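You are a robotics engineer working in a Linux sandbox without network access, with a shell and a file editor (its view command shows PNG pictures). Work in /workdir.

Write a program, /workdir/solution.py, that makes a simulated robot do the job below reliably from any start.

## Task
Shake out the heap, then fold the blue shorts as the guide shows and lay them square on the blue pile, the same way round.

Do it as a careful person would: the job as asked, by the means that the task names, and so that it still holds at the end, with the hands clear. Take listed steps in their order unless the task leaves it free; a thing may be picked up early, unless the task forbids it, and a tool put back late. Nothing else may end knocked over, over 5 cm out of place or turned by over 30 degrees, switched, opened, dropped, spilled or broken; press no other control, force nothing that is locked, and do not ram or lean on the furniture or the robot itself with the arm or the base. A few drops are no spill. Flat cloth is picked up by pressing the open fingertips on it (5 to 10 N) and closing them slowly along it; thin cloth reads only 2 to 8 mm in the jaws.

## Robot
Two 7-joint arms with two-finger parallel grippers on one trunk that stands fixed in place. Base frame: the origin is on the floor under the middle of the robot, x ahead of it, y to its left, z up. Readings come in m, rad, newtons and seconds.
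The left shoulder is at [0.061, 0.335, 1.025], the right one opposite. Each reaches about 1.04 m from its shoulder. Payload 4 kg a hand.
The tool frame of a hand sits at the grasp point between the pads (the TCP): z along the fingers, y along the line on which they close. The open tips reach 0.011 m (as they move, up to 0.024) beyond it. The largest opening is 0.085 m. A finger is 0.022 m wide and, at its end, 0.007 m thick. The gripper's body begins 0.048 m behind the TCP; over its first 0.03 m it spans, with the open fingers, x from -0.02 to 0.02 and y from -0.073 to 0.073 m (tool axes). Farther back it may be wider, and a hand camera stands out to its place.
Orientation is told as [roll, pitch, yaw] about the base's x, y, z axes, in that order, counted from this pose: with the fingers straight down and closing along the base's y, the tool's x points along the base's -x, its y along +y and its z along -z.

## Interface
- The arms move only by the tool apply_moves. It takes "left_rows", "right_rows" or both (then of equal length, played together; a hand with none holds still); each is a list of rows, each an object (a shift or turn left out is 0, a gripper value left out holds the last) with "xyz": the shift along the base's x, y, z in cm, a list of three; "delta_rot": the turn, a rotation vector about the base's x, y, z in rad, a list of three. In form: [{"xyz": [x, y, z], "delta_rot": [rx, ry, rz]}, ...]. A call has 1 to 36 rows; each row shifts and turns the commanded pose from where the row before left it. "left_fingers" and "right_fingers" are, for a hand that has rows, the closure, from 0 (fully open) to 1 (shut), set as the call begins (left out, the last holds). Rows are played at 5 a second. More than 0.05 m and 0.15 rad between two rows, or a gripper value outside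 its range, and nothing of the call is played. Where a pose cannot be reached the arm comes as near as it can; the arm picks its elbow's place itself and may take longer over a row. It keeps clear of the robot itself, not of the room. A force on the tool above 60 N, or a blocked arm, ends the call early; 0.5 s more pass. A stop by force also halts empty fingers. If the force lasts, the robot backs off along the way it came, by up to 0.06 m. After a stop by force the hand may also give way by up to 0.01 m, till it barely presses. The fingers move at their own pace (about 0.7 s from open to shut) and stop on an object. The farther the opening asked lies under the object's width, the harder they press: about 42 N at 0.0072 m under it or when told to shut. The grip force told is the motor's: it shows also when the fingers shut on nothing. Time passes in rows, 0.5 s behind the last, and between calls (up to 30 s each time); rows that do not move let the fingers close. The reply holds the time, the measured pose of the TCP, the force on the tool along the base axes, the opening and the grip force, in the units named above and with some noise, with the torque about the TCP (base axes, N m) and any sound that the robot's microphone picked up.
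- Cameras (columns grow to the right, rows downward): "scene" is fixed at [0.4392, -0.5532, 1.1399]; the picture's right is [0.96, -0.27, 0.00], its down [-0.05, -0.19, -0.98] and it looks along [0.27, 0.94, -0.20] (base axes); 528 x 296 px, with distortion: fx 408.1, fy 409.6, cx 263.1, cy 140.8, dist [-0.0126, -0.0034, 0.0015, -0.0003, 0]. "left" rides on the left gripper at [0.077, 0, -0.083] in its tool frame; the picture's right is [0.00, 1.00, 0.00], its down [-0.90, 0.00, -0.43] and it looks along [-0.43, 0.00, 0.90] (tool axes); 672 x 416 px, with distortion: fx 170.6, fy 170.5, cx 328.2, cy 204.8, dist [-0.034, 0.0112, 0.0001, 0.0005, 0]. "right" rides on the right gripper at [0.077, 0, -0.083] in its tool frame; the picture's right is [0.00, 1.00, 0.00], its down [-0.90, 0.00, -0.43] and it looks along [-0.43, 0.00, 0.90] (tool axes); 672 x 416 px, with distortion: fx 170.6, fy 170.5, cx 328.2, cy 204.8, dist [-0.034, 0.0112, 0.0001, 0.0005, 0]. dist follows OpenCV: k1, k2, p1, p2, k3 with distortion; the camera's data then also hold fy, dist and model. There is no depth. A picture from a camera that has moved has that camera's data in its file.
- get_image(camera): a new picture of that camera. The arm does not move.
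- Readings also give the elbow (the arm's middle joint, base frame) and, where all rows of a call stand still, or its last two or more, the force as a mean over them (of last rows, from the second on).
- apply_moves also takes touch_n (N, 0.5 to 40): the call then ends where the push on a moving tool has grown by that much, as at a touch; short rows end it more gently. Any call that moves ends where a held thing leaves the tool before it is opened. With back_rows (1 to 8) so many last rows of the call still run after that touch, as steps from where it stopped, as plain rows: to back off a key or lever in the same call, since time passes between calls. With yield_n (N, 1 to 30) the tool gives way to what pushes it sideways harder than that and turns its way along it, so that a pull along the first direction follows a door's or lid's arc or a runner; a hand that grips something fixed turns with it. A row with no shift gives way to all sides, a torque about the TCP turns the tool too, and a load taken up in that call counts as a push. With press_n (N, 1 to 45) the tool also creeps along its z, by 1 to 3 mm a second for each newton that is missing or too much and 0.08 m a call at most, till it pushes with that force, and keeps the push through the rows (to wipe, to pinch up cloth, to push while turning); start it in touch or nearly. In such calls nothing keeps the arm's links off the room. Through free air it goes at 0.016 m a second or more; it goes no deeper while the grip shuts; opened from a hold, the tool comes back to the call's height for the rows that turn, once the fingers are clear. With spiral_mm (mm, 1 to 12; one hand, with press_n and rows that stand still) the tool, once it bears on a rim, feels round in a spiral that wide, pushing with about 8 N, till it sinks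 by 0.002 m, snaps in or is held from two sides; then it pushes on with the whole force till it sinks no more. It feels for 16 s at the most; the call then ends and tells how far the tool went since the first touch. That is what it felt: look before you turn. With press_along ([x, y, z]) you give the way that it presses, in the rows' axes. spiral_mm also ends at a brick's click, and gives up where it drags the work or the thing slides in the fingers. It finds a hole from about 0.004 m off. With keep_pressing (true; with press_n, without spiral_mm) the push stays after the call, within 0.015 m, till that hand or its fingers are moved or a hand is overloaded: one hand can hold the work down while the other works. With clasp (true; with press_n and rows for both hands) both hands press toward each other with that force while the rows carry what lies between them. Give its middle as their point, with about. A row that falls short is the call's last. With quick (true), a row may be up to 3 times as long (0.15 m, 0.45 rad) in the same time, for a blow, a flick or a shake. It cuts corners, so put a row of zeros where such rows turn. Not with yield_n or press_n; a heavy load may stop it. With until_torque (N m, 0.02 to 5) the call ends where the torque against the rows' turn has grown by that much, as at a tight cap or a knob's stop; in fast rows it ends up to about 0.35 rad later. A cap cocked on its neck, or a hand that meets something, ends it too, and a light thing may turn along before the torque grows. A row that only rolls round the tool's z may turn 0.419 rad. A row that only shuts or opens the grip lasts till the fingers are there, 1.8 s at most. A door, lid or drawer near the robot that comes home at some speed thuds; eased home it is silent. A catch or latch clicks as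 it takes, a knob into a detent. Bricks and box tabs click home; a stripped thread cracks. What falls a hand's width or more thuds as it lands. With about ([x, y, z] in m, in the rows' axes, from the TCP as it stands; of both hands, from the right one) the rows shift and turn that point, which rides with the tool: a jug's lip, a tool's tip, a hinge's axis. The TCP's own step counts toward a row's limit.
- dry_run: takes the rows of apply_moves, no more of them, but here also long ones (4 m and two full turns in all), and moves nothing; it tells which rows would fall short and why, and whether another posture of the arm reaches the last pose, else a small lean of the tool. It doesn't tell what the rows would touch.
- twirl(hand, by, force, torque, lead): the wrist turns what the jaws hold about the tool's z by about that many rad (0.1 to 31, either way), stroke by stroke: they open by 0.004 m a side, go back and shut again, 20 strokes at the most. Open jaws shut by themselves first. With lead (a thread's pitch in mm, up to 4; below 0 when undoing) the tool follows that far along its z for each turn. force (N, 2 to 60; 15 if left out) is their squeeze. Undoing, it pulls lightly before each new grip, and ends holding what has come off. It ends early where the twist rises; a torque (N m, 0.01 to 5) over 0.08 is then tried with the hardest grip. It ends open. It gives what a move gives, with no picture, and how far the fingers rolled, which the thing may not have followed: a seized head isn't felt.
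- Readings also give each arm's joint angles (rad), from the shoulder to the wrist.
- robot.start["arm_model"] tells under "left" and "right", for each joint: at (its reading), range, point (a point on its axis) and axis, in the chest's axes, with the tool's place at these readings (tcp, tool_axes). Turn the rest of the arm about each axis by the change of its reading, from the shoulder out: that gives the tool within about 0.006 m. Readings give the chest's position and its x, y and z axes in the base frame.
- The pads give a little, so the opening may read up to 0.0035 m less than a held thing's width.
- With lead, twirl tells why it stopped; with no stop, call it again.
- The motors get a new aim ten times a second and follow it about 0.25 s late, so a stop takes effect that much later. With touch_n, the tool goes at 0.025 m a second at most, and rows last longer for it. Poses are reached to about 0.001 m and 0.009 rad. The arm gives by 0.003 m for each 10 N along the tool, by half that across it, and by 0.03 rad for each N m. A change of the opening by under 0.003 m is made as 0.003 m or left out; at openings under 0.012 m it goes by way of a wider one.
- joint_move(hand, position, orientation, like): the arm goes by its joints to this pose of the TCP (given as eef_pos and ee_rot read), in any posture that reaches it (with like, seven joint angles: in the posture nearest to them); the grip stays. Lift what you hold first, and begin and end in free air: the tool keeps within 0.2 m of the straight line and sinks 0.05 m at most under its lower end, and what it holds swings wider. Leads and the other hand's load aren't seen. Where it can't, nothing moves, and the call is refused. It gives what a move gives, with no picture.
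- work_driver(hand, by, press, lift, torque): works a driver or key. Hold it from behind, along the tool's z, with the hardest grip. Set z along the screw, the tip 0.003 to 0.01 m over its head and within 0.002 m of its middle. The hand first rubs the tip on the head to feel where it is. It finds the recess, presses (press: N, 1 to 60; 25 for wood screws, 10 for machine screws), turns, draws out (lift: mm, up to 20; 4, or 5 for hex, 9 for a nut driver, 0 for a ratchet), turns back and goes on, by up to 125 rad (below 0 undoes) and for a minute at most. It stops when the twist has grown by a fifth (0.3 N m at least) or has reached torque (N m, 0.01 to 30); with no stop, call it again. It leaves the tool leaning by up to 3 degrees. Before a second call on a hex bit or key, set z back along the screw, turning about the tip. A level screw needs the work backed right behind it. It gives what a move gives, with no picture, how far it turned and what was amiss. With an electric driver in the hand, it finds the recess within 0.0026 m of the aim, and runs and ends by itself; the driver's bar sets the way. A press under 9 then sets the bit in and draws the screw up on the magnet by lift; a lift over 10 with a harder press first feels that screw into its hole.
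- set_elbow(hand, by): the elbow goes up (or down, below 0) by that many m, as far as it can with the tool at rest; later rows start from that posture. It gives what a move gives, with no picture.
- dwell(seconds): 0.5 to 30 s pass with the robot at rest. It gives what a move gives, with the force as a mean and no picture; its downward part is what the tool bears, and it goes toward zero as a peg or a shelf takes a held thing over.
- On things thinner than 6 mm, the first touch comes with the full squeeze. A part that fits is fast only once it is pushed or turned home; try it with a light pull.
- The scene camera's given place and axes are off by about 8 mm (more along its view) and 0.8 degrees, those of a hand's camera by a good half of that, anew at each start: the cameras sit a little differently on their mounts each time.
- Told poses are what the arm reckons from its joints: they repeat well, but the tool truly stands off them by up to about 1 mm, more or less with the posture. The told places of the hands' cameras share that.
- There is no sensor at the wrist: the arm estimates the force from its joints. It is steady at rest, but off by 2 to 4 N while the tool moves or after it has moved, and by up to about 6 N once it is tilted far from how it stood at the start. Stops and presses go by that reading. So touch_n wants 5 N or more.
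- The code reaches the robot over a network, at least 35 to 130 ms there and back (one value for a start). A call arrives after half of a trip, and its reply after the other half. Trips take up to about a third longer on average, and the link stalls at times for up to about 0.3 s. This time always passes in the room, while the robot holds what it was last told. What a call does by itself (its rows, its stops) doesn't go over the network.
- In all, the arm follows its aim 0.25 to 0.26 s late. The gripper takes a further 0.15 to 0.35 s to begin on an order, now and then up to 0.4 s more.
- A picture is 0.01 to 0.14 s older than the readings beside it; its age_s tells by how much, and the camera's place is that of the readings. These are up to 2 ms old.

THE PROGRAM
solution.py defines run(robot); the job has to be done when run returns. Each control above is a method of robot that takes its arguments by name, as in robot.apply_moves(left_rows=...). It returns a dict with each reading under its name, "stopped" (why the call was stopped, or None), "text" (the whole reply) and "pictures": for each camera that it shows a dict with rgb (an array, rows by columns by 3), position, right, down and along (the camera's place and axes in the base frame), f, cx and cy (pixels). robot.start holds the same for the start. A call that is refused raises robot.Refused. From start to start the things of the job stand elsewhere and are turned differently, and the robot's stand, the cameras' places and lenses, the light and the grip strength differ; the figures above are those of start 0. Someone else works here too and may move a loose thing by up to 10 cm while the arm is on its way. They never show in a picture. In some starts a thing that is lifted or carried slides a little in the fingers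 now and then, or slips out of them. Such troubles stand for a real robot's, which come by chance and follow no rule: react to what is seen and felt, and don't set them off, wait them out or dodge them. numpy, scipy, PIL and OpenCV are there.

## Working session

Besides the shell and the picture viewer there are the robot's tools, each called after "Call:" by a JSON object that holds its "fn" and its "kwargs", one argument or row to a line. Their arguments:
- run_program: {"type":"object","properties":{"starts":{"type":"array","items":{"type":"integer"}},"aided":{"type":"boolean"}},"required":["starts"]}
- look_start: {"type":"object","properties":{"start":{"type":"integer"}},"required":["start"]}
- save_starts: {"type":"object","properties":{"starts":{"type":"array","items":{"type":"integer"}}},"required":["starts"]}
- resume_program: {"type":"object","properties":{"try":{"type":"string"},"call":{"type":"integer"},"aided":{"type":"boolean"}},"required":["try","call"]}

Start 0 reads:
clock: 0.0
left_eef_pos: [0.4039, 0.48, 1.1049]
left_ee_rot: [0.002, 0.0, 0.002]
left_force: [0.0, 0.0, 0.0]
left_torque: [0.0, 0.0, 0.0]
left_gripper_width: 0.0851
left_grip_force: 0.0
left_joint angles: [0.124, 0.157, 0.648, 1.525, -0.093, 1.491, -2.618]
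left_elbow: [0.13, 0.328, 1.4398]
right_eef_pos: [0.3757, 0.0051, 1.0068]
right_ee_rot: [0.0, 0.0, 0.002]
right_force: [0.0, 0.0, 0.0]
right_torque: [0.0, 0.0, 0.0]
right_gripper_width: 0.0851
right_grip_force: 0.0
right_joint angles: [0.775, 0.396, -0.054, 1.489, 0.021, 1.258, 2.311]
right_elbow: [0.1789, -0.22, 1.413]
chest position: [-0.0001, -0.0001, 1.0248]
chest axes: [[1.0, 0.0004, 0.0], [-0.0004, 1.0, 0.0], [0.0, 0.0, 1.0]]
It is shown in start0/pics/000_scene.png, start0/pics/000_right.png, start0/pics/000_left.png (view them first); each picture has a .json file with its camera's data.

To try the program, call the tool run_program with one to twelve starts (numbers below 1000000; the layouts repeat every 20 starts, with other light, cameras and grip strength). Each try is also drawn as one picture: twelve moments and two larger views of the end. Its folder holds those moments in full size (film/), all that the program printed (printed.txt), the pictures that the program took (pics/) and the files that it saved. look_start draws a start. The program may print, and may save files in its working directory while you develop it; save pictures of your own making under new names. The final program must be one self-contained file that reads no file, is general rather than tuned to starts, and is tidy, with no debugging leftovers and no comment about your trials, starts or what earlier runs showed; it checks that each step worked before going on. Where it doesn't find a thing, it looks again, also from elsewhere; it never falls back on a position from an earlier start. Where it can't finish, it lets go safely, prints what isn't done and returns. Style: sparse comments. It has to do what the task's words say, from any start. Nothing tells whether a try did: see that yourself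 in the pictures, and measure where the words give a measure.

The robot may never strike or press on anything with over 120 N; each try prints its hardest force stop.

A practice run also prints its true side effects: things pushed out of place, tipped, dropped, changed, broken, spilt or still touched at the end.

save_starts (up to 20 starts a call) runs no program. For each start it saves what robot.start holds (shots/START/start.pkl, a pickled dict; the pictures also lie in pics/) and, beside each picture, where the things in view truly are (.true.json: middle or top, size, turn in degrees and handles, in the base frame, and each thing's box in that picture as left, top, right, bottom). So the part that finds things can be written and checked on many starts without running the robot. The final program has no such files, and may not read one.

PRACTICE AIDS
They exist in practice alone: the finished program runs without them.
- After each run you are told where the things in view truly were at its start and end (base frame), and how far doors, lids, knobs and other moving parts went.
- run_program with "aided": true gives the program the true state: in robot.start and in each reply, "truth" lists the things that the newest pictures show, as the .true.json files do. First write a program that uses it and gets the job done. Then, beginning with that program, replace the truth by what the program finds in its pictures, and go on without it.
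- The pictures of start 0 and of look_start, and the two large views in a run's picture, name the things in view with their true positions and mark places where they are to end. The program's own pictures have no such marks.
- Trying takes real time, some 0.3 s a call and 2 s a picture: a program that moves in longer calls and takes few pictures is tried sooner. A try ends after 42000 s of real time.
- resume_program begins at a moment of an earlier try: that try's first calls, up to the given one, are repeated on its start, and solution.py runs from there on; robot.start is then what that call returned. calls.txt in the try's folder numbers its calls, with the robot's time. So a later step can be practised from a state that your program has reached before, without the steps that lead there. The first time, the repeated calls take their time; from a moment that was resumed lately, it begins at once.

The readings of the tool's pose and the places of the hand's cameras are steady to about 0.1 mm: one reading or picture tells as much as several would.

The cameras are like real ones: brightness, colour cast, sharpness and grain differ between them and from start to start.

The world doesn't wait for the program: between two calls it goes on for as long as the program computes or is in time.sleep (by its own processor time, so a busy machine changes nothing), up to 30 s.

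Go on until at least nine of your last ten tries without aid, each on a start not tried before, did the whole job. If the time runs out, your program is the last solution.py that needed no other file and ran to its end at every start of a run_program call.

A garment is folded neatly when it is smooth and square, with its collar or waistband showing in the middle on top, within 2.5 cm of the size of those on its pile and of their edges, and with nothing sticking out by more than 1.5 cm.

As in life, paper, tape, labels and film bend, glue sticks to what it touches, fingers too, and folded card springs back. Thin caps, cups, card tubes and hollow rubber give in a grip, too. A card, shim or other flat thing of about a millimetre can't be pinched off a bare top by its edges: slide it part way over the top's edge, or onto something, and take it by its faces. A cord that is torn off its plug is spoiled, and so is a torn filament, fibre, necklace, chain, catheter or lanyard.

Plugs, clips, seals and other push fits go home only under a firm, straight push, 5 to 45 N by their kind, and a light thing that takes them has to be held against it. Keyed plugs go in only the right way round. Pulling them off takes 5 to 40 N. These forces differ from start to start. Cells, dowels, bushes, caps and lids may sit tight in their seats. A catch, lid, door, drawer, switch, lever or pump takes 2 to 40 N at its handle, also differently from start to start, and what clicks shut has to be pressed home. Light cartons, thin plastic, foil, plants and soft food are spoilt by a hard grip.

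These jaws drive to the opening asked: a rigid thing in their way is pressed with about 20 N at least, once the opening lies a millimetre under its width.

```bash
cd /workdir; ls -laR . | head -50; cat start0/pics/*.json; nproc; free -g; python3 -c "import numpy, scipy, cv2, PIL, sys; print(sys.version, numpy.__version__, scipy.__version__, cv2.__version__, PIL.__version__)"; pip list 2>/dev/null
```

```text
.:
total 16
drwxr-xr-x  4 agent agent 4096 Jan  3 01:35 .
drwxr-xr-x 22 root  root  4096 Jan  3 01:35 ..
drwxr-xr-x  2 agent agent 4096 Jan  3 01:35 pics
drwxr-xr-x  3 agent agent 4096 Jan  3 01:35 start0

./pics:
total 8
drwxr-xr-x 2 agent agent 4096 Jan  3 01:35 .
drwxr-xr-x 4 agent agent 4096 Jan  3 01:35 ..

./start0:
total 12
drwxr-xr-x 3 agent agent 4096 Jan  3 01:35 .
drwxr-xr-x 4 agent agent 4096 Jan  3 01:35 ..
drwxr-xr-x 2 agent agent 4096 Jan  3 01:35 pics

./start0/pics:
total 884
drwxr-xr-x 2 agent agent   4096 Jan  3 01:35 .
drwxr-xr-x 3 agent agent   4096 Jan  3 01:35 ..
-rw-r--r-- 1 agent agent    273 Jan  1  1970 000_left.json
-rw-r--r-- 1 agent agent 302048 Jan  1  1970 000_left.png
-rw-r--r-- 1 agent agent    265 Jan  1  1970 000_right.json
-rw-r--r-- 1 agent agent 357520 Jan  1  1970 000_right.png
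-rw-r--r-- 1 agent agent    278 Jan  1  1970 000_scene.json
-rw-r--r-- 1 agent agent 217932 Jan  1  1970 000_scene.png
{"position": [0.3266, 0.4795, 1.1892], "right": [-0.0015, 1.0, 0.0041], "down": [0.9027, -0.0004, 0.4303], "along": [0.4303, 0.0043, -0.9027], "f": 170.6, "cx": 328.2, "cy": 204.8, "fy": 170.5, "dist": [-0.034, 0.0112, 0.0001, 0.0005, 0], "model": "radial", "age_s": 0.041}{"position": [0.2986, 0.0049, 1.0898], "right": [-0.0006, 1.0, 0.0011], "down": [0.9028, 0.0, 0.43], "along": [0.43, 0.0013, -0.9028], "f": 170.6, "cx": 328.2, "cy": 204.8, "fy": 170.5, "dist": [-0.034, 0.0112, 0.0001, 0.0005, 0], "model": "radial", "age_s": 0.029}{"position": [0.4392, -0.5532, 1.1399], "right": [0.9621, -0.2726, 0.0], "down": [-0.0546, -0.1928, -0.9797], "along": [0.267, 0.9426, -0.2004], "f": 408.1, "cx": 263.1, "cy": 140.8, "fy": 409.6, "dist": [-0.0126, -0.0034, 0.0015, -0.0003, 0], "model": "radial", "age_s": 0.038}2
               total        used        free      shared  buff/cache   available
Mem:               3           0           3           0           0           3
Swap:              0           0           0
3.13.15 (main, Aug  5 2026, 12:25:43) [GCC 15.3.0] 2.3.5 1.16.1 4.12.0 12.3.0
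```

View /workdir/start0/pics/000_scene.png

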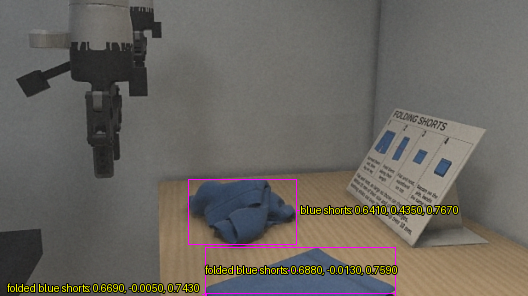

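View /workdir/start0/pics/000_right.png

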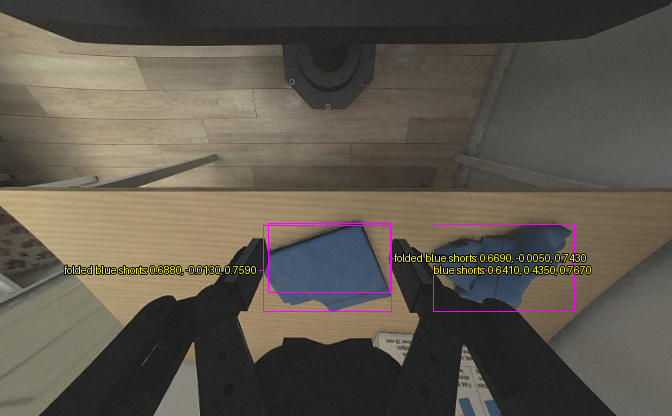

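View /workdir/start0/pics/000_left.png

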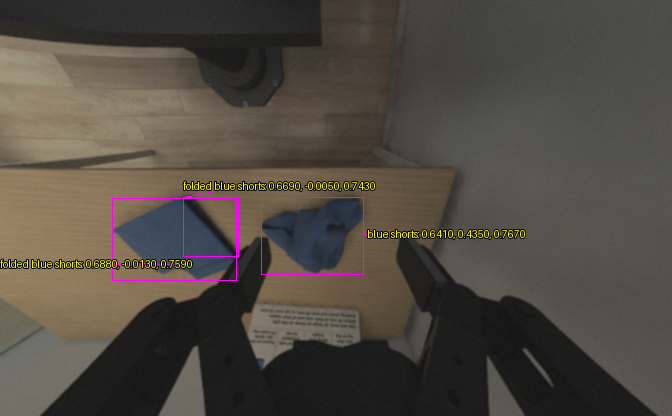

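Call:
{"fn": "save_starts", "kwargs": {
  "starts": [0,1,2,3,4,5,6,7,8,9,10,11,12,13,14,15,16,17,18,19]
}}

```text
shots/0: start.pkl, pics/000_scene.true.json, pics/000_right.true.json, pics/000_left.true.json
shots/1: start.pkl, pics/000_scene.true.json, pics/000_right.true.json, pics/000_left.true.json
shots/2: start.pkl, pics/000_scene.true.json, pics/000_right.true.json, pics/000_left.true.json
shots/3: start.pkl, pics/000_scene.true.json, pics/000_right.true.json, pics/000_left.true.json
shots/4: start.pkl, pics/000_scene.true.json, pics/000_right.true.json, pics/000_left.true.json
shots/5: start.pkl, pics/000_scene.true.json, pics/000_right.true.json, pics/000_left.true.json
shots/6: start.pkl, pics/000_scene.true.json, pics/000_right.true.json, pics/000_left.true.json
shots/7: start.pkl, pics/000_scene.true.json, pics/000_right.true.json, pics/000_left.true.json
shots/8: start.pkl, pics/000_scene.true.json, pics/000_right.true.json, pics/000_left.true.json
shots/9: start.pkl, pics/000_scene.true.json, pics/000_right.true.json, pics/000_left.true.json
shots/10: start.pkl, pics/000_scene.true.json, pics/000_right.true.json, pics/000_left.true.json
shots/11: start.pkl, pics/000_scene.true.json, pics/000_right.true.json, pics/000_left.true.json
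shots/12: start.pkl, pics/000_scene.true.json, pics/000_right.true.json, pics/000_left.true.json
shots/13: start.pkl, pics/000_scene.true.json, pics/000_right.true.json, pics/000_left.true.json
shots/14: start.pkl, pics/000_scene.true.json, pics/000_right.true.json, pics/000_left.true.json
shots/15: start.pkl, pics/000_scene.true.json, pics/000_right.true.json, pics/000_left.true.json
shots/16: start.pkl, pics/000_scene.true.json, pics/000_right.true.json, pics/000_left.true.json
shots/17: start.pkl, pics/000_scene.true.json, pics/000_right.true.json, pics/000_left.true.json
shots/18: start.pkl, pics/000_scene.true.json, pics/000_right.true.json, pics/000_left.true.json
shots/19: start.pkl, pics/000_scene.true.json, pics/000_right.true.json, pics/000_left.true.json
```

Call:
{"fn": "look_start", "kwargs": {
  "start": 1
}}

```text
clock: 0.0
left_eef_pos: [0.3021, 0.4518, 1.0529]
left_ee_rot: [0.0, 0.0, 0.0]
left_force: [0.0, 0.0, 0.0]
left_torque: [0.0, 0.0, 0.0]
left_gripper_width: 0.0853
left_grip_force: 0.2
left_joint angles: [-0.641, -0.073, -0.154, 1.908, -0.012, 1.307, -2.653]
left_elbow: [0.031, 0.315, 1.4441]
right_eef_pos: [0.3765, 0.0064, 1.1034]
right_ee_rot: [0.002, 0.0, 0.0]
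right_force: [0.0, 0.0, 0.0]
right_torque: [0.0, 0.0, 0.0]
right_gripper_width: 0.0853
right_grip_force: 0.1
right_joint angles: [0.798, 0.358, -0.024, 1.232, 0.007, 1.552, 2.321]
right_elbow: [0.167, -0.2279, 1.419]
chest position: [-0.0001, 0.0, 1.0248]
chest axes: [[1.0, 0.0, 0.0], [0.0, 1.0, 0.0], [0.0, 0.0, 1.0]]
pictures: runs/002_start1/pics/000_scene.png, runs/002_start1/pics/000_right.png, runs/002_start1/pics/000_left.png
```

```bash
cd /workdir; ls shots/0 shots/0/pics; cat shots/0/pics/*.true.json; python3 -c "
import pickle
s=pickle.load(open('shots/0/start.pkl','rb'))
for k,v in s.items():
    if k=='pictures':
        for c,p in v.items():
            print(c,{a:(b if a!='rgb' else b.shape) for a,b in p.items()})
    else: print(k,repr(v))
"
```

```text
shots/0:
pics
start.pkl

shots/0/pics:
000_left.json
000_left.png
000_left.true.json
000_right.json
000_right.png
000_right.true.json
000_scene.json
000_scene.png
000_scene.true.json
{"time_s": 0.0, "things": [{"name": "blue shorts", "centre": [0.641, 0.435, 0.767], "corners": [[0.515, 0.557, 0.746], [0.597, 0.278, 0.743], [0.775, 0.392, 0.756], [0.75, 0.502, 0.766]], "top_z": 0.844, "own_corners": [[0.619, 0.484, 0.736], [0.604, 0.354, 0.736], [0.617, 0.365, 0.763], [0.591, 0.42, 0.737]], "lies_open": 0.21, "neck": [0.672, 0.358, 0.803], "box": [261, 197, 363, 274]}, {"name": "folded blue shorts", "centre": [0.688, -0.013, 0.759], "size": [0.317, 0.278, 0.016], "yaw": -66.0, "tilt": 0, "foot_top_z": [0.751, 0.767], "box": [112, 198, 236, 280]}, {"name": "folded blue shorts", "centre": [0.669, -0.005, 0.743], "size": [0.317, 0.278, 0.016], "yaw": -67.0, "tilt": 0, "foot_top_z": [0.732, 0.753], "box": [183, 197, 238, 256]}]}{"time_s": 0.0, "things": [{"name": "blue shorts", "centre": [0.641, 0.435, 0.767],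 "corners": [[0.515, 0.557, 0.746], [0.597, 0.278, 0.743], [0.775, 0.392, 0.756], [0.75, 0.502, 0.766]], "top_z": 0.844, "own_corners": [[0.619, 0.484, 0.736], [0.604, 0.354, 0.736], [0.617, 0.365, 0.763], [0.591, 0.42, 0.737]], "lies_open": 0.21, "neck": [0.672, 0.358, 0.803], "box": [433, 224, 574, 311]}, {"name": "folded blue shorts", "centre": [0.688, -0.013, 0.759], "size": [0.317, 0.278, 0.016], "yaw": -66.0, "tilt": 0, "foot_top_z": [0.751, 0.767], "box": [263, 225, 391, 311]}, {"name": "folded blue shorts", "centre": [0.669, -0.005, 0.743], "size": [0.317, 0.278, 0.016], "yaw": -67.0, "tilt": 0, "foot_top_z": [0.732, 0.753], "box": [268, 223, 390, 292]}]}{"time_s": 0.0, "things": [{"name": "blue shorts", "centre": [0.641, 0.435, 0.767], "corners": [[0.515, 0.557, 0.746], [0.597, 0.278, 0.743], [0.775, 0.392, 0.756], [0.75, 0.502, 0.766]], "top_z": 0.844, "own_corners": [[0.619, 0.484, 0.736], [0.604, 0.354, 0.736], [0.617, 0.365, 0.763], [0.591, 0.42, 0.737]], "lies_open": 0.21, "neck": [0.672, 0.358, 0.803], "box": [188, 179, 296, 244]}, {"name": "folded blue shorts", "centre": [0.688, -0.013, 0.759], "size": [0.317, 0.278, 0.016], "yaw": -66.0, "tilt": 0, "foot_top_z": [0.751, 0.767], "box": [205, 247, 395, 299]}, {"name": "folded blue shorts", "centre": [0.669, -0.005, 0.743], "size": [0.317, 0.278, 0.016], "yaw": -67.0, "tilt": 0, "foot_top_z": [0.732, 0.753], "box": [206, 293, 395, 299]}]}stopped None
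text 'clock: 0.0\nleft_eef_pos: [0.4039, 0.48, 1.1049]\nleft_ee_rot: [0.002, 0.0, 0.002]\nleft_force: [0.0, 0.0, 0.0]\nleft_torque: [0.0, 0.0, 0.0]\nleft_gripper_width: 0.0851\nleft_grip_force: 0.0\nleft_joint angles: [0.124, 0.157, 0.648, 1.525, -0.093, 1.491, -2.618]\nleft_elbow: [0.13, 0.328, 1.4398]\nright_eef_pos: [0.3757, 0.0051, 1.0068]\nright_ee_rot: [0.0, 0.0, 0.002]\nright_force: [0.0, 0.0, 0.0]\nright_torque: [0.0, 0.0, 0.0]\nright_gripper_width: 0.0851\nright_grip_force: 0.0\nright_joint angles: [0.775, 0.396, -0.054, 1.489, 0.021, 1.258, 2.311]\nright_elbow: [0.1789, -0.22, 1.413]\nchest position: [-0.0001, -0.0001, 1.0248]\nchest axes: [[1.0, 0.0004, 0.0], [-0.0004, 1.0, 0.0], [0.0, 0.0, 1.0]]'
clock 0.0
left_eef_pos [0.4039, 0.48, 1.1049]
left_ee_rot [0.002, 0.0, 0.002]
left_force [0.0, 0.0, 0.0]
left_torque [0.0, 0.0, 0.0]
left_gripper_width 0.0851
left_grip_force 0.0
left_joint angles [0.124, 0.157, 0.648, 1.525, -0.093, 1.491, -2.618]
left_elbow [0.13, 0.328, 1.4398]
right_eef_pos [0.3757, 0.0051, 1.0068]
right_ee_rot [0.0, 0.0, 0.002]
right_force [0.0, 0.0, 0.0]
right_torque [0.0, 0.0, 0.0]
right_gripper_width 0.0851
right_grip_force 0.0
right_joint angles [0.775, 0.396, -0.054, 1.489, 0.021, 1.258, 2.311]
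right_elbow [0.1789, -0.22, 1.413]
chest position [-0.0001, -0.0001, 1.0248]
chest axes [[1.0, 0.0004, 0.0], [-0.0004, 1.0, 0.0], [0.0, 0.0, 1.0]]
scene {'position': array([ 0.4392, -0.5532,  1.1399]), 'right': array([ 0.9621, -0.2726,  0.    ]), 'down': array([-0.0546, -0.1928, -0.9797]), 'along': array([ 0.267 ,  0.9426, -0.2004]), 'f': 408.1, 'cx': 263.1, 'cy': 140.8, 'fy': 409.6, 'dist': array([-0.0126, -0.0034,  0.0015, -0.0003,  0.    ]), 'model': 'radial', 'age_s': 0.038, 'rgb': (296, 528, 3)}
right {'position': array([0.2986, 0.0049, 1.0898]), 'right': array([-6.0e-04,  1.0e+00,  1.1e-03]), 'down': array([0.9028, 0.    , 0.43  ]), 'along': array([ 0.43  ,  0.0013, -0.9028]), 'f': 170.6, 'cx': 328.2, 'cy': 204.8, 'fy': 170.5, 'dist': array([-0.034 ,  0.0112,  0.0001,  0.0005,  0.    ]), 'model': 'radial', 'age_s': 0.029, 'rgb': (416, 672, 3)}
left {'position': array([0.3266, 0.4795, 1.1892]), 'right': array([-0.0015,  1.    ,  0.0041]), 'down': array([ 9.027e-01, -4.000e-04,  4.303e-01]), 'along': array([ 0.4303,  0.0043, -0.9027]), 'f': 170.6, 'cx': 328.2, 'cy': 204.8, 'fy': 170.5, 'dist': array([-0.034 ,  0.0112,  0.0001,  0.0005,  0.    ]), 'model': 'radial', 'age_s': 0.041, 'rgb': (416, 672, 3)}
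arm_model {'left': {'at': [0.12462, 0.15673, 0.64822, 1.52455, -0.0925, 1.49103, -2.61834], 'range': [[-3.05433, 3.05433], [-2.19911, 2.19911], [-3.05433, 3.05433], [0.03491, 2.53073], [-3.05433, 3.05433], [-2.04204, 2.04204], [-3.05433, 3.05433]], 'point': [[0.06, 0.33, -0.1284], [0.0607, 0.3353, 0.0], [0.094, 0.3376, 0.2078], [0.1297, 0.328, 0.415], [0.3127, 0.4266, 0.398], [0.4041, 0.4794, 0.3897], [0.4042, 0.4796, 0.2222]], 'axis': [[0.0, 0.0, -1.0], [0.1243, 0.9922, 0.0], [0.1548, -0.0194, 0.9878], [-0.4926, 0.8652, 0.0942], [0.8626, 0.4997, -0.0786], [-0.5011, 0.8654, 0.0022], [-0.0002, 0.0024, -1.0]], 'slides': [False, False, False, False, False, False, False], 'tcp': [0.4042, 0.48, 0.0802], 'tool_axes': [[-1.0, -0.0016, 0.0002], [-0.0016, 1.0, 0.0024], [-0.0002, 0.0024, -1.0]]}, 'right': {'at': [0.77545, 0.39584, -0.05341, 1.48877, 0.02129, 1.25821, 2.31099], 'range': [[-3.05433, 3.05433], [-2.19911, 2.19911], [-3.05433, 3.05433], [0.03491, 2.53073], [-3.05433, 3.05433], [-2.04204, 2.04204], [-3.05433, 3.05433]], 'point': [[0.06, -0.33, -0.1284], [0.0638, -0.3338, 0.0], [0.1261, -0.2816, 0.1941], [0.1794, -0.2205, 0.3884], [0.3083, -0.0697, 0.3243], [0.3761, 0.0049, 0.2916], [0.3758, 0.005, 0.1242]], 'axis': [[0.0, 0.0, 1.0], [-0.7001, 0.7141, 0.0], [-0.2753, -0.2699, -0.9227], [-0.7342, 0.6786, 0.0206], [-0.6411, -0.7029, 0.3081], [-0.7388, 0.6739, 0.0003], [0.0007, 0.0003, 1.0]], 'slides': [False, False, False, False, False, False, False], 'tcp': [0.3757, 0.0049, -0.0179], 'tool_axes': [[-1.0, -0.0006, 0.0007], [-0.0006, 1.0, -0.0003], [-0.0007, -0.0003, -1.0]]}}
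```

```bash
cd /workdir; mkdir -p v; python3 -c "
import pickle, numpy as np, cv2
for cam in ['scene','left','right']:
    ims=[]
    for i in range(20):
        s=pickle.load(open(f'shots/{i}/start.pkl','rb'))
        im=s['pictures'][cam]['rgb'][:,:,::-1].copy()
        im=cv2.resize(im,(500,300))
        cv2.putText(im,str(i),(5,25),0,0.9,(0,255,255),2)
        ims.append(im)
    M=np.vstack([np.hstack(ims[r*4:r*4+4]) for r in range(5)])
    cv2.imwrite(f'v/all_{cam}.png',M)
"
```

```text
(no output)
```

View /workdir/v/all_scene.png

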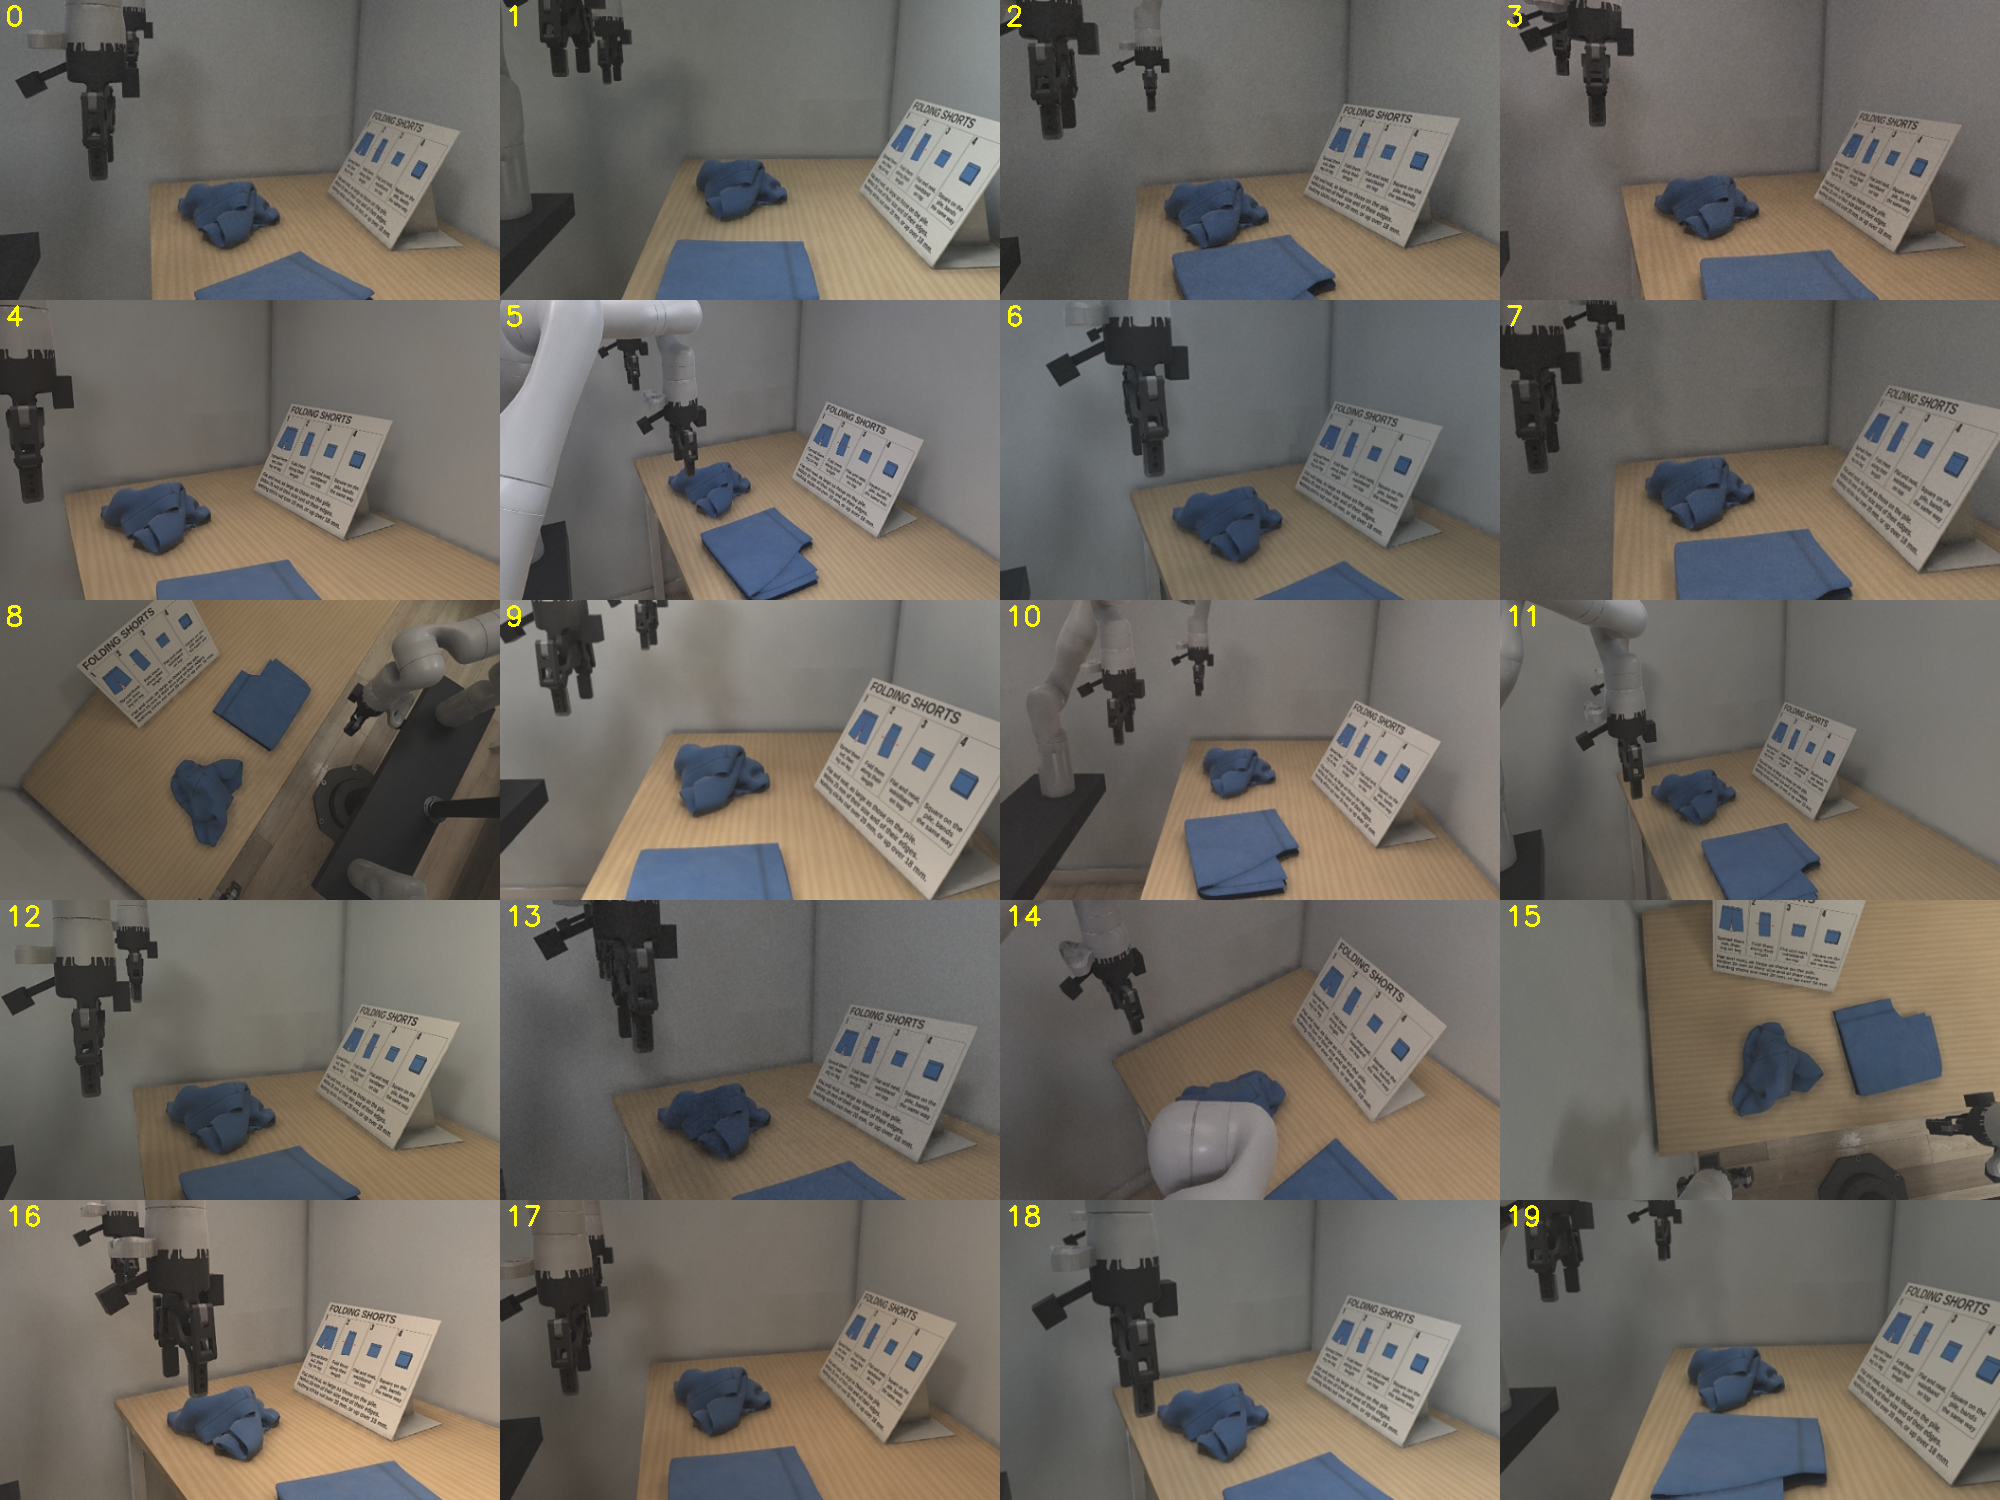

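View /workdir/v/all_right.png

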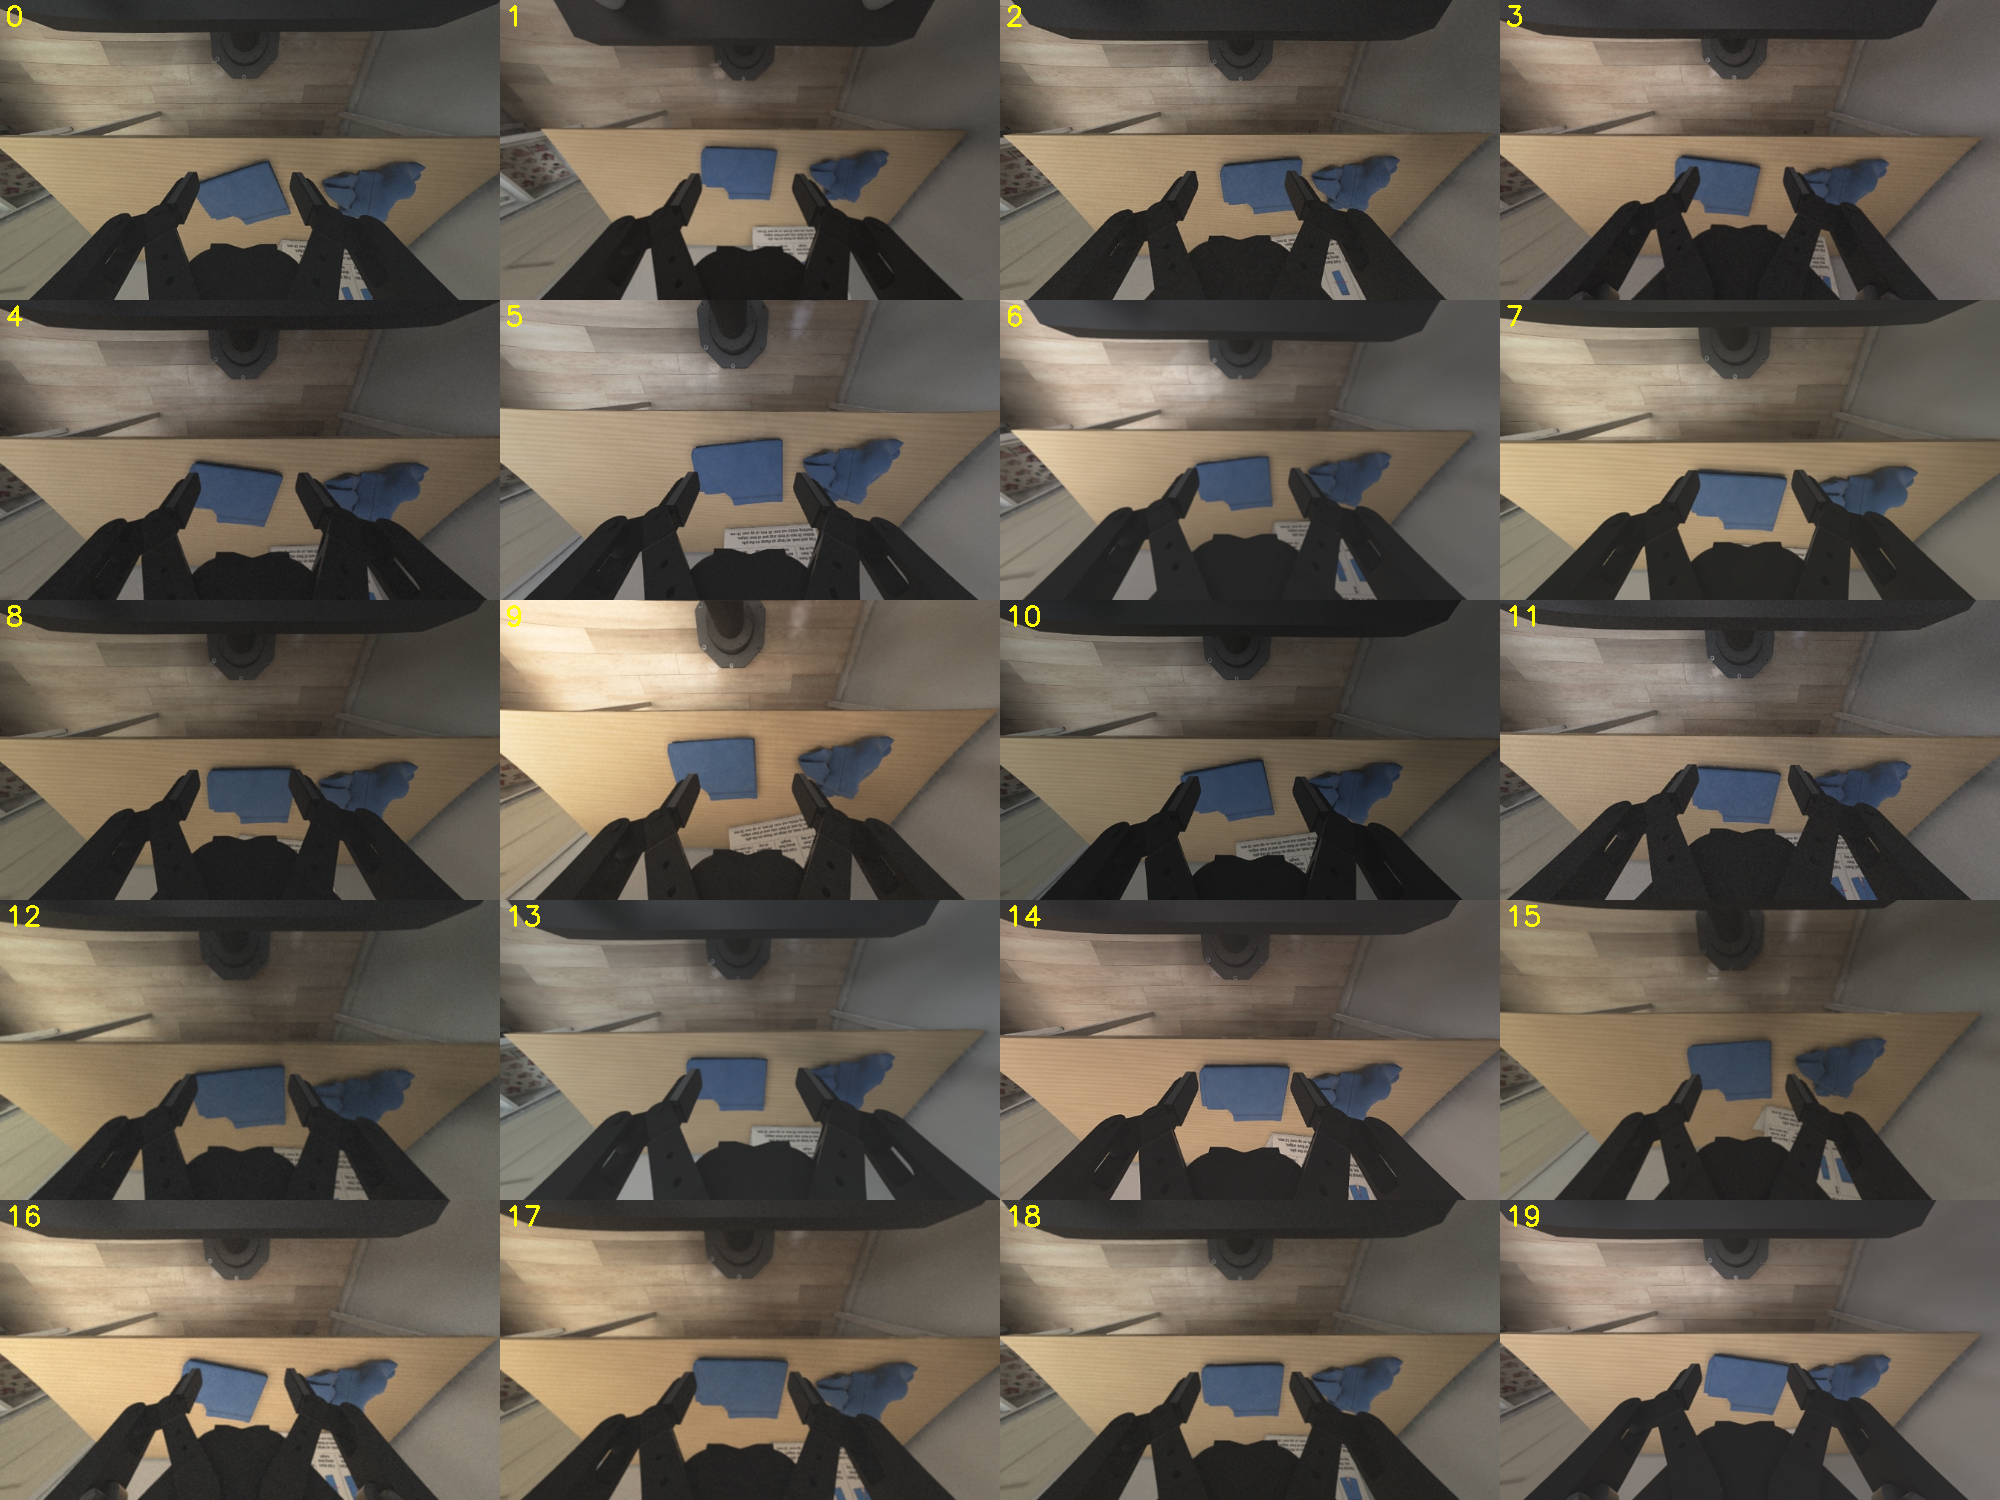

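```bash
cd /workdir; python3 -c "
import pickle, json,glob
for i in range(20):
    s=pickle.load(open(f'shots/{i}/start.pkl','rb'))
    th={}
    for c in ['scene','left','right']:
        for t in json.load(open(f'shots/{i}/pics/000_{c}.true.json'))['things']:
            t.pop('box')
            th[(t['name'],tuple(t['centre']))]=t
    print(i,'L',s['left_eef_pos'],'R',s['right_eef_pos'],'chest',s['chest position'],'scene',s['pictures']['scene']['position'])
    for t in th.values():
        t.pop('corners',0); t.pop('own_corners',0); 
        print('    ',' '.join(f'{v}' for k,v in t.items()))
"
```

```text
0 L [0.4039, 0.48, 1.1049] R [0.3757, 0.0051, 1.0068] chest [-0.0001, -0.0001, 1.0248] scene [ 0.4392 -0.5532  1.1399]
     blue shorts [0.641, 0.435, 0.767] 0.844 0.21 [0.672, 0.358, 0.803]
     folded blue shorts [0.688, -0.013, 0.759] [0.317, 0.278, 0.016] -66.0 0 [0.751, 0.767]
     folded blue shorts [0.669, -0.005, 0.743] [0.317, 0.278, 0.016] -67.0 0 [0.732, 0.753]
1 L [0.3021, 0.4518, 1.0529] R [0.3765, 0.0064, 1.1034] chest [-0.0001, 0.0, 1.0248] scene [ 0.6302 -0.624   1.1338]
     blue shorts [0.641, 0.435, 0.767] 0.844 0.21 [0.672, 0.358, 0.803]
     folded blue shorts [0.639, -0.03, 0.759] [0.317, 0.278, 0.016] -91.0 0 [0.751, 0.767]
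     folded blue shorts [0.628, -0.035, 0.743] [0.317, 0.278, 0.016] -92.0 0 [0.732, 0.753]
2 L [0.4949, 0.5665, 1.0173] R [0.376, 0.0144, 1.0449] chest [0.0, -0.0001, 1.0251] scene [ 0.4928 -0.5434  1.1003]
     blue shorts [0.641, 0.435, 0.767] 0.844 0.21 [0.672, 0.358, 0.803]
     folded blue shorts [0.668, 0.08, 0.759] [0.317, 0.278, 0.016] -83.0 0 [0.751, 0.767]
     folded blue shorts [0.659, 0.079, 0.743] [0.317, 0.278, 0.016] -84.0 0 [0.732, 0.753]Traceback (most recent call last):
  File "<string>", line 8, in <module>
    t.pop('box')
    ~~~~~^^^^^^^
KeyError: 'box'
```

```bash
cd /workdir; python3 -c "
import pickle, json,glob
for i in range(20):
    s=pickle.load(open(f'shots/{i}/start.pkl','rb'))
    th={}
    for c in ['scene','left','right']:
        for t in json.load(open(f'shots/{i}/pics/000_{c}.true.json'))['things']:
            t.pop('box',0)
            th[(t['name'],tuple(t['centre']))]=t
    print(i,'L',s['left_eef_pos'],'R',s['right_eef_pos'],'cz',s['chest position'][2], s['left_ee_rot'], s['pictures']['left']['f'])
    for t in sorted(th.values(),key=lambda t:(t['name'],-t['centre'][2])):
        if t['name']=='blue shorts': print('    ',t['centre'],t['neck'],end='')
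        elif 'size' in t: print(' |',t['centre'],t['size'],t['yaw'],end='')
        else: print(t)
    print()
"
python3 -c "
import pickle, numpy as np, cv2
s=pickle.load(open('shots/9/start.pkl','rb'))
im=s['pictures']['scene']['rgb'][:,:,::-1]
a=cv2.resize(im[60:296,310:528],None,fx=4,fy=4,interpolation=cv2.INTER_CUBIC)
s=pickle.load(open('shots/10/start.pkl','rb'))
im=s['pictures']['scene']['rgb'][:,:,::-1]
b=cv2.resize(im[60:296,150:400],None,fx=4,fy=4,interpolation=cv2.INTER_CUBIC)
cv2.imwrite('v/a.png',np.hstack([a,b]))
"
```

```text
0 L [0.4039, 0.48, 1.1049] R [0.3757, 0.0051, 1.0068] cz 1.0248 [0.002, 0.0, 0.002] 170.6
     [0.641, 0.435, 0.767] [0.672, 0.358, 0.803] | [0.688, -0.013, 0.759] [0.317, 0.278, 0.016] -66.0 | [0.669, -0.005, 0.743] [0.317, 0.278, 0.016] -67.0
1 L [0.3021, 0.4518, 1.0529] R [0.3765, 0.0064, 1.1034] cz 1.0248 [0.0, 0.0, 0.0] 170.6
     [0.641, 0.435, 0.767] [0.672, 0.358, 0.803] | [0.639, -0.03, 0.759] [0.317, 0.278, 0.016] -91.0 | [0.628, -0.035, 0.743] [0.317, 0.278, 0.016] -92.0
2 L [0.4949, 0.5665, 1.0173] R [0.376, 0.0144, 1.0449] cz 1.0251 [0.0, 0.0, 0.0] 170.6
     [0.641, 0.435, 0.767] [0.672, 0.358, 0.803] | [0.668, 0.08, 0.759] [0.317, 0.278, 0.016] -83.0 | [0.659, 0.079, 0.743] [0.317, 0.278, 0.016] -84.0
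3 L [0.2954, 0.4555, 1.093] R [0.37, 0.0679, 1.0253] cz 1.0248 [0.0, 0.004, 0.0] 170.6
     [0.641, 0.435, 0.767] [0.672, 0.358, 0.803] | [0.653, -0.045, 0.759] [0.317, 0.278, 0.016] -97.0 | [0.642, -0.041, 0.743] [0.317, 0.278, 0.016] -98.0
4 L [0.3646, 0.5072, 1.0298] R [0.3758, 0.0069, 1.0011] cz 1.0249 [0.0, 0.0, 0.0] 170.6
     [0.641, 0.435, 0.767] [0.672, 0.358, 0.803] | [0.658, -0.049, 0.759] [0.317, 0.278, 0.016] -99.0 | [0.649, -0.044, 0.743] [0.317, 0.278, 0.016] -100.0
5 L [0.4253, 0.5455, 1.1055] R [0.4528, 0.0798, 1.0327] cz 1.0248 [0.0, 0.0, 0.002] 170.6
     [0.641, 0.435, 0.767] [0.672, 0.358, 0.803] | [0.667, 0.056, 0.759] [0.317, 0.278, 0.016] -82.0 | [0.659, 0.055, 0.743] [0.317, 0.278, 0.016] -83.0
6 L [0.4376, 0.58, 1.1059] R [0.3758, 0.0179, 1.0673] cz 1.0247 [0.0, 0.0, 0.0] 170.6
     [0.641, 0.435, 0.767] [0.672, 0.358, 0.803] | [0.682, -0.024, 0.759] [0.317, 0.278, 0.016] -81.0 | [0.673, -0.023, 0.743] [0.317, 0.278, 0.016] -82.0
7 L [0.4379, 0.6115, 1.0493] R [0.3717, 0.0586, 0.9757] cz 1.0248 [0.0, 0.002, -0.002] 170.6
     [0.641, 0.435, 0.767] [0.672, 0.358, 0.803] | [0.668, 0.022, 0.759] [0.317, 0.278, 0.016] -94.0 | [0.656, 0.02, 0.743] [0.317, 0.278, 0.016] -95.0
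8 L [0.415, 0.6058, 1.061] R [0.3756, 0.0156, 1.0027] cz 1.0248 [0.002, 0.0, 0.002] 170.6
     [0.641, 0.435, 0.767] [0.672, 0.358, 0.803] | [0.67, 0.033, 0.759] [0.317, 0.278, 0.016] -88.0 | [0.659, 0.029, 0.743] [0.317, 0.278, 0.016] -89.0
9 L [0.4703, 0.5301, 1.0746] R [0.4509, 0.0903, 1.0486] cz 1.0248 [0.0, 0.002, 0.0] 170.6
     [0.641, 0.435, 0.767] [0.672, 0.358, 0.803] | [0.662, -0.026, 0.759] [0.317, 0.278, 0.016] -85.0 | [0.653, -0.028, 0.743] [0.317, 0.278, 0.016] -86.0
10 L [0.5094, 0.5539, 1.0109] R [0.3725, 0.0522, 1.0179] cz 1.0249 [0.002, -0.002, 0.0] 170.6
     [0.641, 0.435, 0.767] [0.672, 0.358, 0.803] | [0.664, -0.012, 0.759] [0.317, 0.278, 0.016] -76.0 | [0.653, -0.009, 0.743] [0.317, 0.278, 0.016] -77.0
11 L [0.4511, 0.5976, 0.9967] R [0.3747, 0.0337, 1.0048] cz 1.0248 [0.0, 0.0, 0.0] 170.6
     [0.641, 0.435, 0.767] [0.672, 0.358, 0.803] | [0.682, -0.007, 0.759] [0.317, 0.278, 0.016] -93.0 | [0.67, -0.01, 0.743] [0.317, 0.278, 0.016] -94.0
12 L [0.4482, 0.489, 1.0461] R [0.3704, 0.0637, 0.9757] cz 1.0247 [0.0, 0.0, 0.0] 170.6
     [0.641, 0.435, 0.767] [0.672, 0.358, 0.803] | [0.648, 0.044, 0.759] [0.317, 0.278, 0.016] -81.0 | [0.639, 0.044, 0.743] [0.317, 0.278, 0.016] -82.0
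13 L [0.4095, 0.5127, 1.1056] R [0.374, 0.039, 1.0579] cz 1.0247 [0.0, 0.0, 0.0] 170.6
     [0.641, 0.435, 0.767] [0.672, 0.358, 0.803] | [0.663, -0.04, 0.759] [0.317, 0.278, 0.016] -89.0 | [0.652, -0.045, 0.743] [0.317, 0.278, 0.016] -90.0
14 L [0.4457, 0.5342, 1.0975] R [0.3709, 0.0644, 1.0099] cz 1.0248 [-0.001, -0.002, 0.001] 170.6
     [0.641, 0.435, 0.767] [0.672, 0.358, 0.803] | [0.658, 0.056, 0.759] [0.317, 0.278, 0.016] -88.0 | [0.647, 0.051, 0.743] [0.317, 0.278, 0.016] -89.0
15 L [0.4187, 0.6063, 1.0518] R [0.4508, 0.0905, 1.0526] cz 1.0248 [0.0, -0.002, 0.0] 170.6
     [0.641, 0.435, 0.767] [0.672, 0.358, 0.803] | [0.668, 0.036, 0.759] [0.317, 0.278, 0.016] -84.0 | [0.658, 0.035, 0.743] [0.317, 0.278, 0.016] -85.0
16 L [0.4122, 0.4725, 1.0924] R [0.3726, 0.0532, 1.0161] cz 1.0248 [0.0, 0.0, 0.0] 170.6
     [0.641, 0.435, 0.767] [0.672, 0.358, 0.803] | [0.666, -0.045, 0.759] [0.317, 0.278, 0.016] -103.0 | [0.66, -0.038, 0.743] [0.317, 0.278, 0.016] -104.0
17 L [0.33, 0.4812, 1.0245] R [0.3753, 0.0272, 0.9979] cz 1.0248 [-0.002, 0.002, 0.0] 170.6
     [0.641, 0.435, 0.767] [0.672, 0.358, 0.803] | [0.631, 0.004, 0.759] [0.317, 0.278, 0.016] -91.0 | [0.62, -0.002, 0.743] [0.317, 0.278, 0.016] -92.0
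18 L [0.4308, 0.5578, 1.0819] R [0.3752, 0.0265, 1.0369] cz 1.0249 [0.004, 0.004, -0.004] 170.6
     [0.641, 0.435, 0.767] [0.672, 0.358, 0.803] | [0.674, 0.011, 0.759] [0.317, 0.278, 0.016] -88.0 | [0.664, 0.007, 0.743] [0.317, 0.278, 0.016] -89.0
19 L [0.4559, 0.5987, 1.059] R [0.3726, 0.0538, 1.0389] cz 1.025 [0.002, 0.0, 0.002] 170.6
     [0.641, 0.435, 0.767] [0.672, 0.358, 0.803] | [0.659, 0.049, 0.759] [0.317, 0.278, 0.016] -99.0 | [0.65, 0.054, 0.743] [0.317, 0.278, 0.016] -100.0
```

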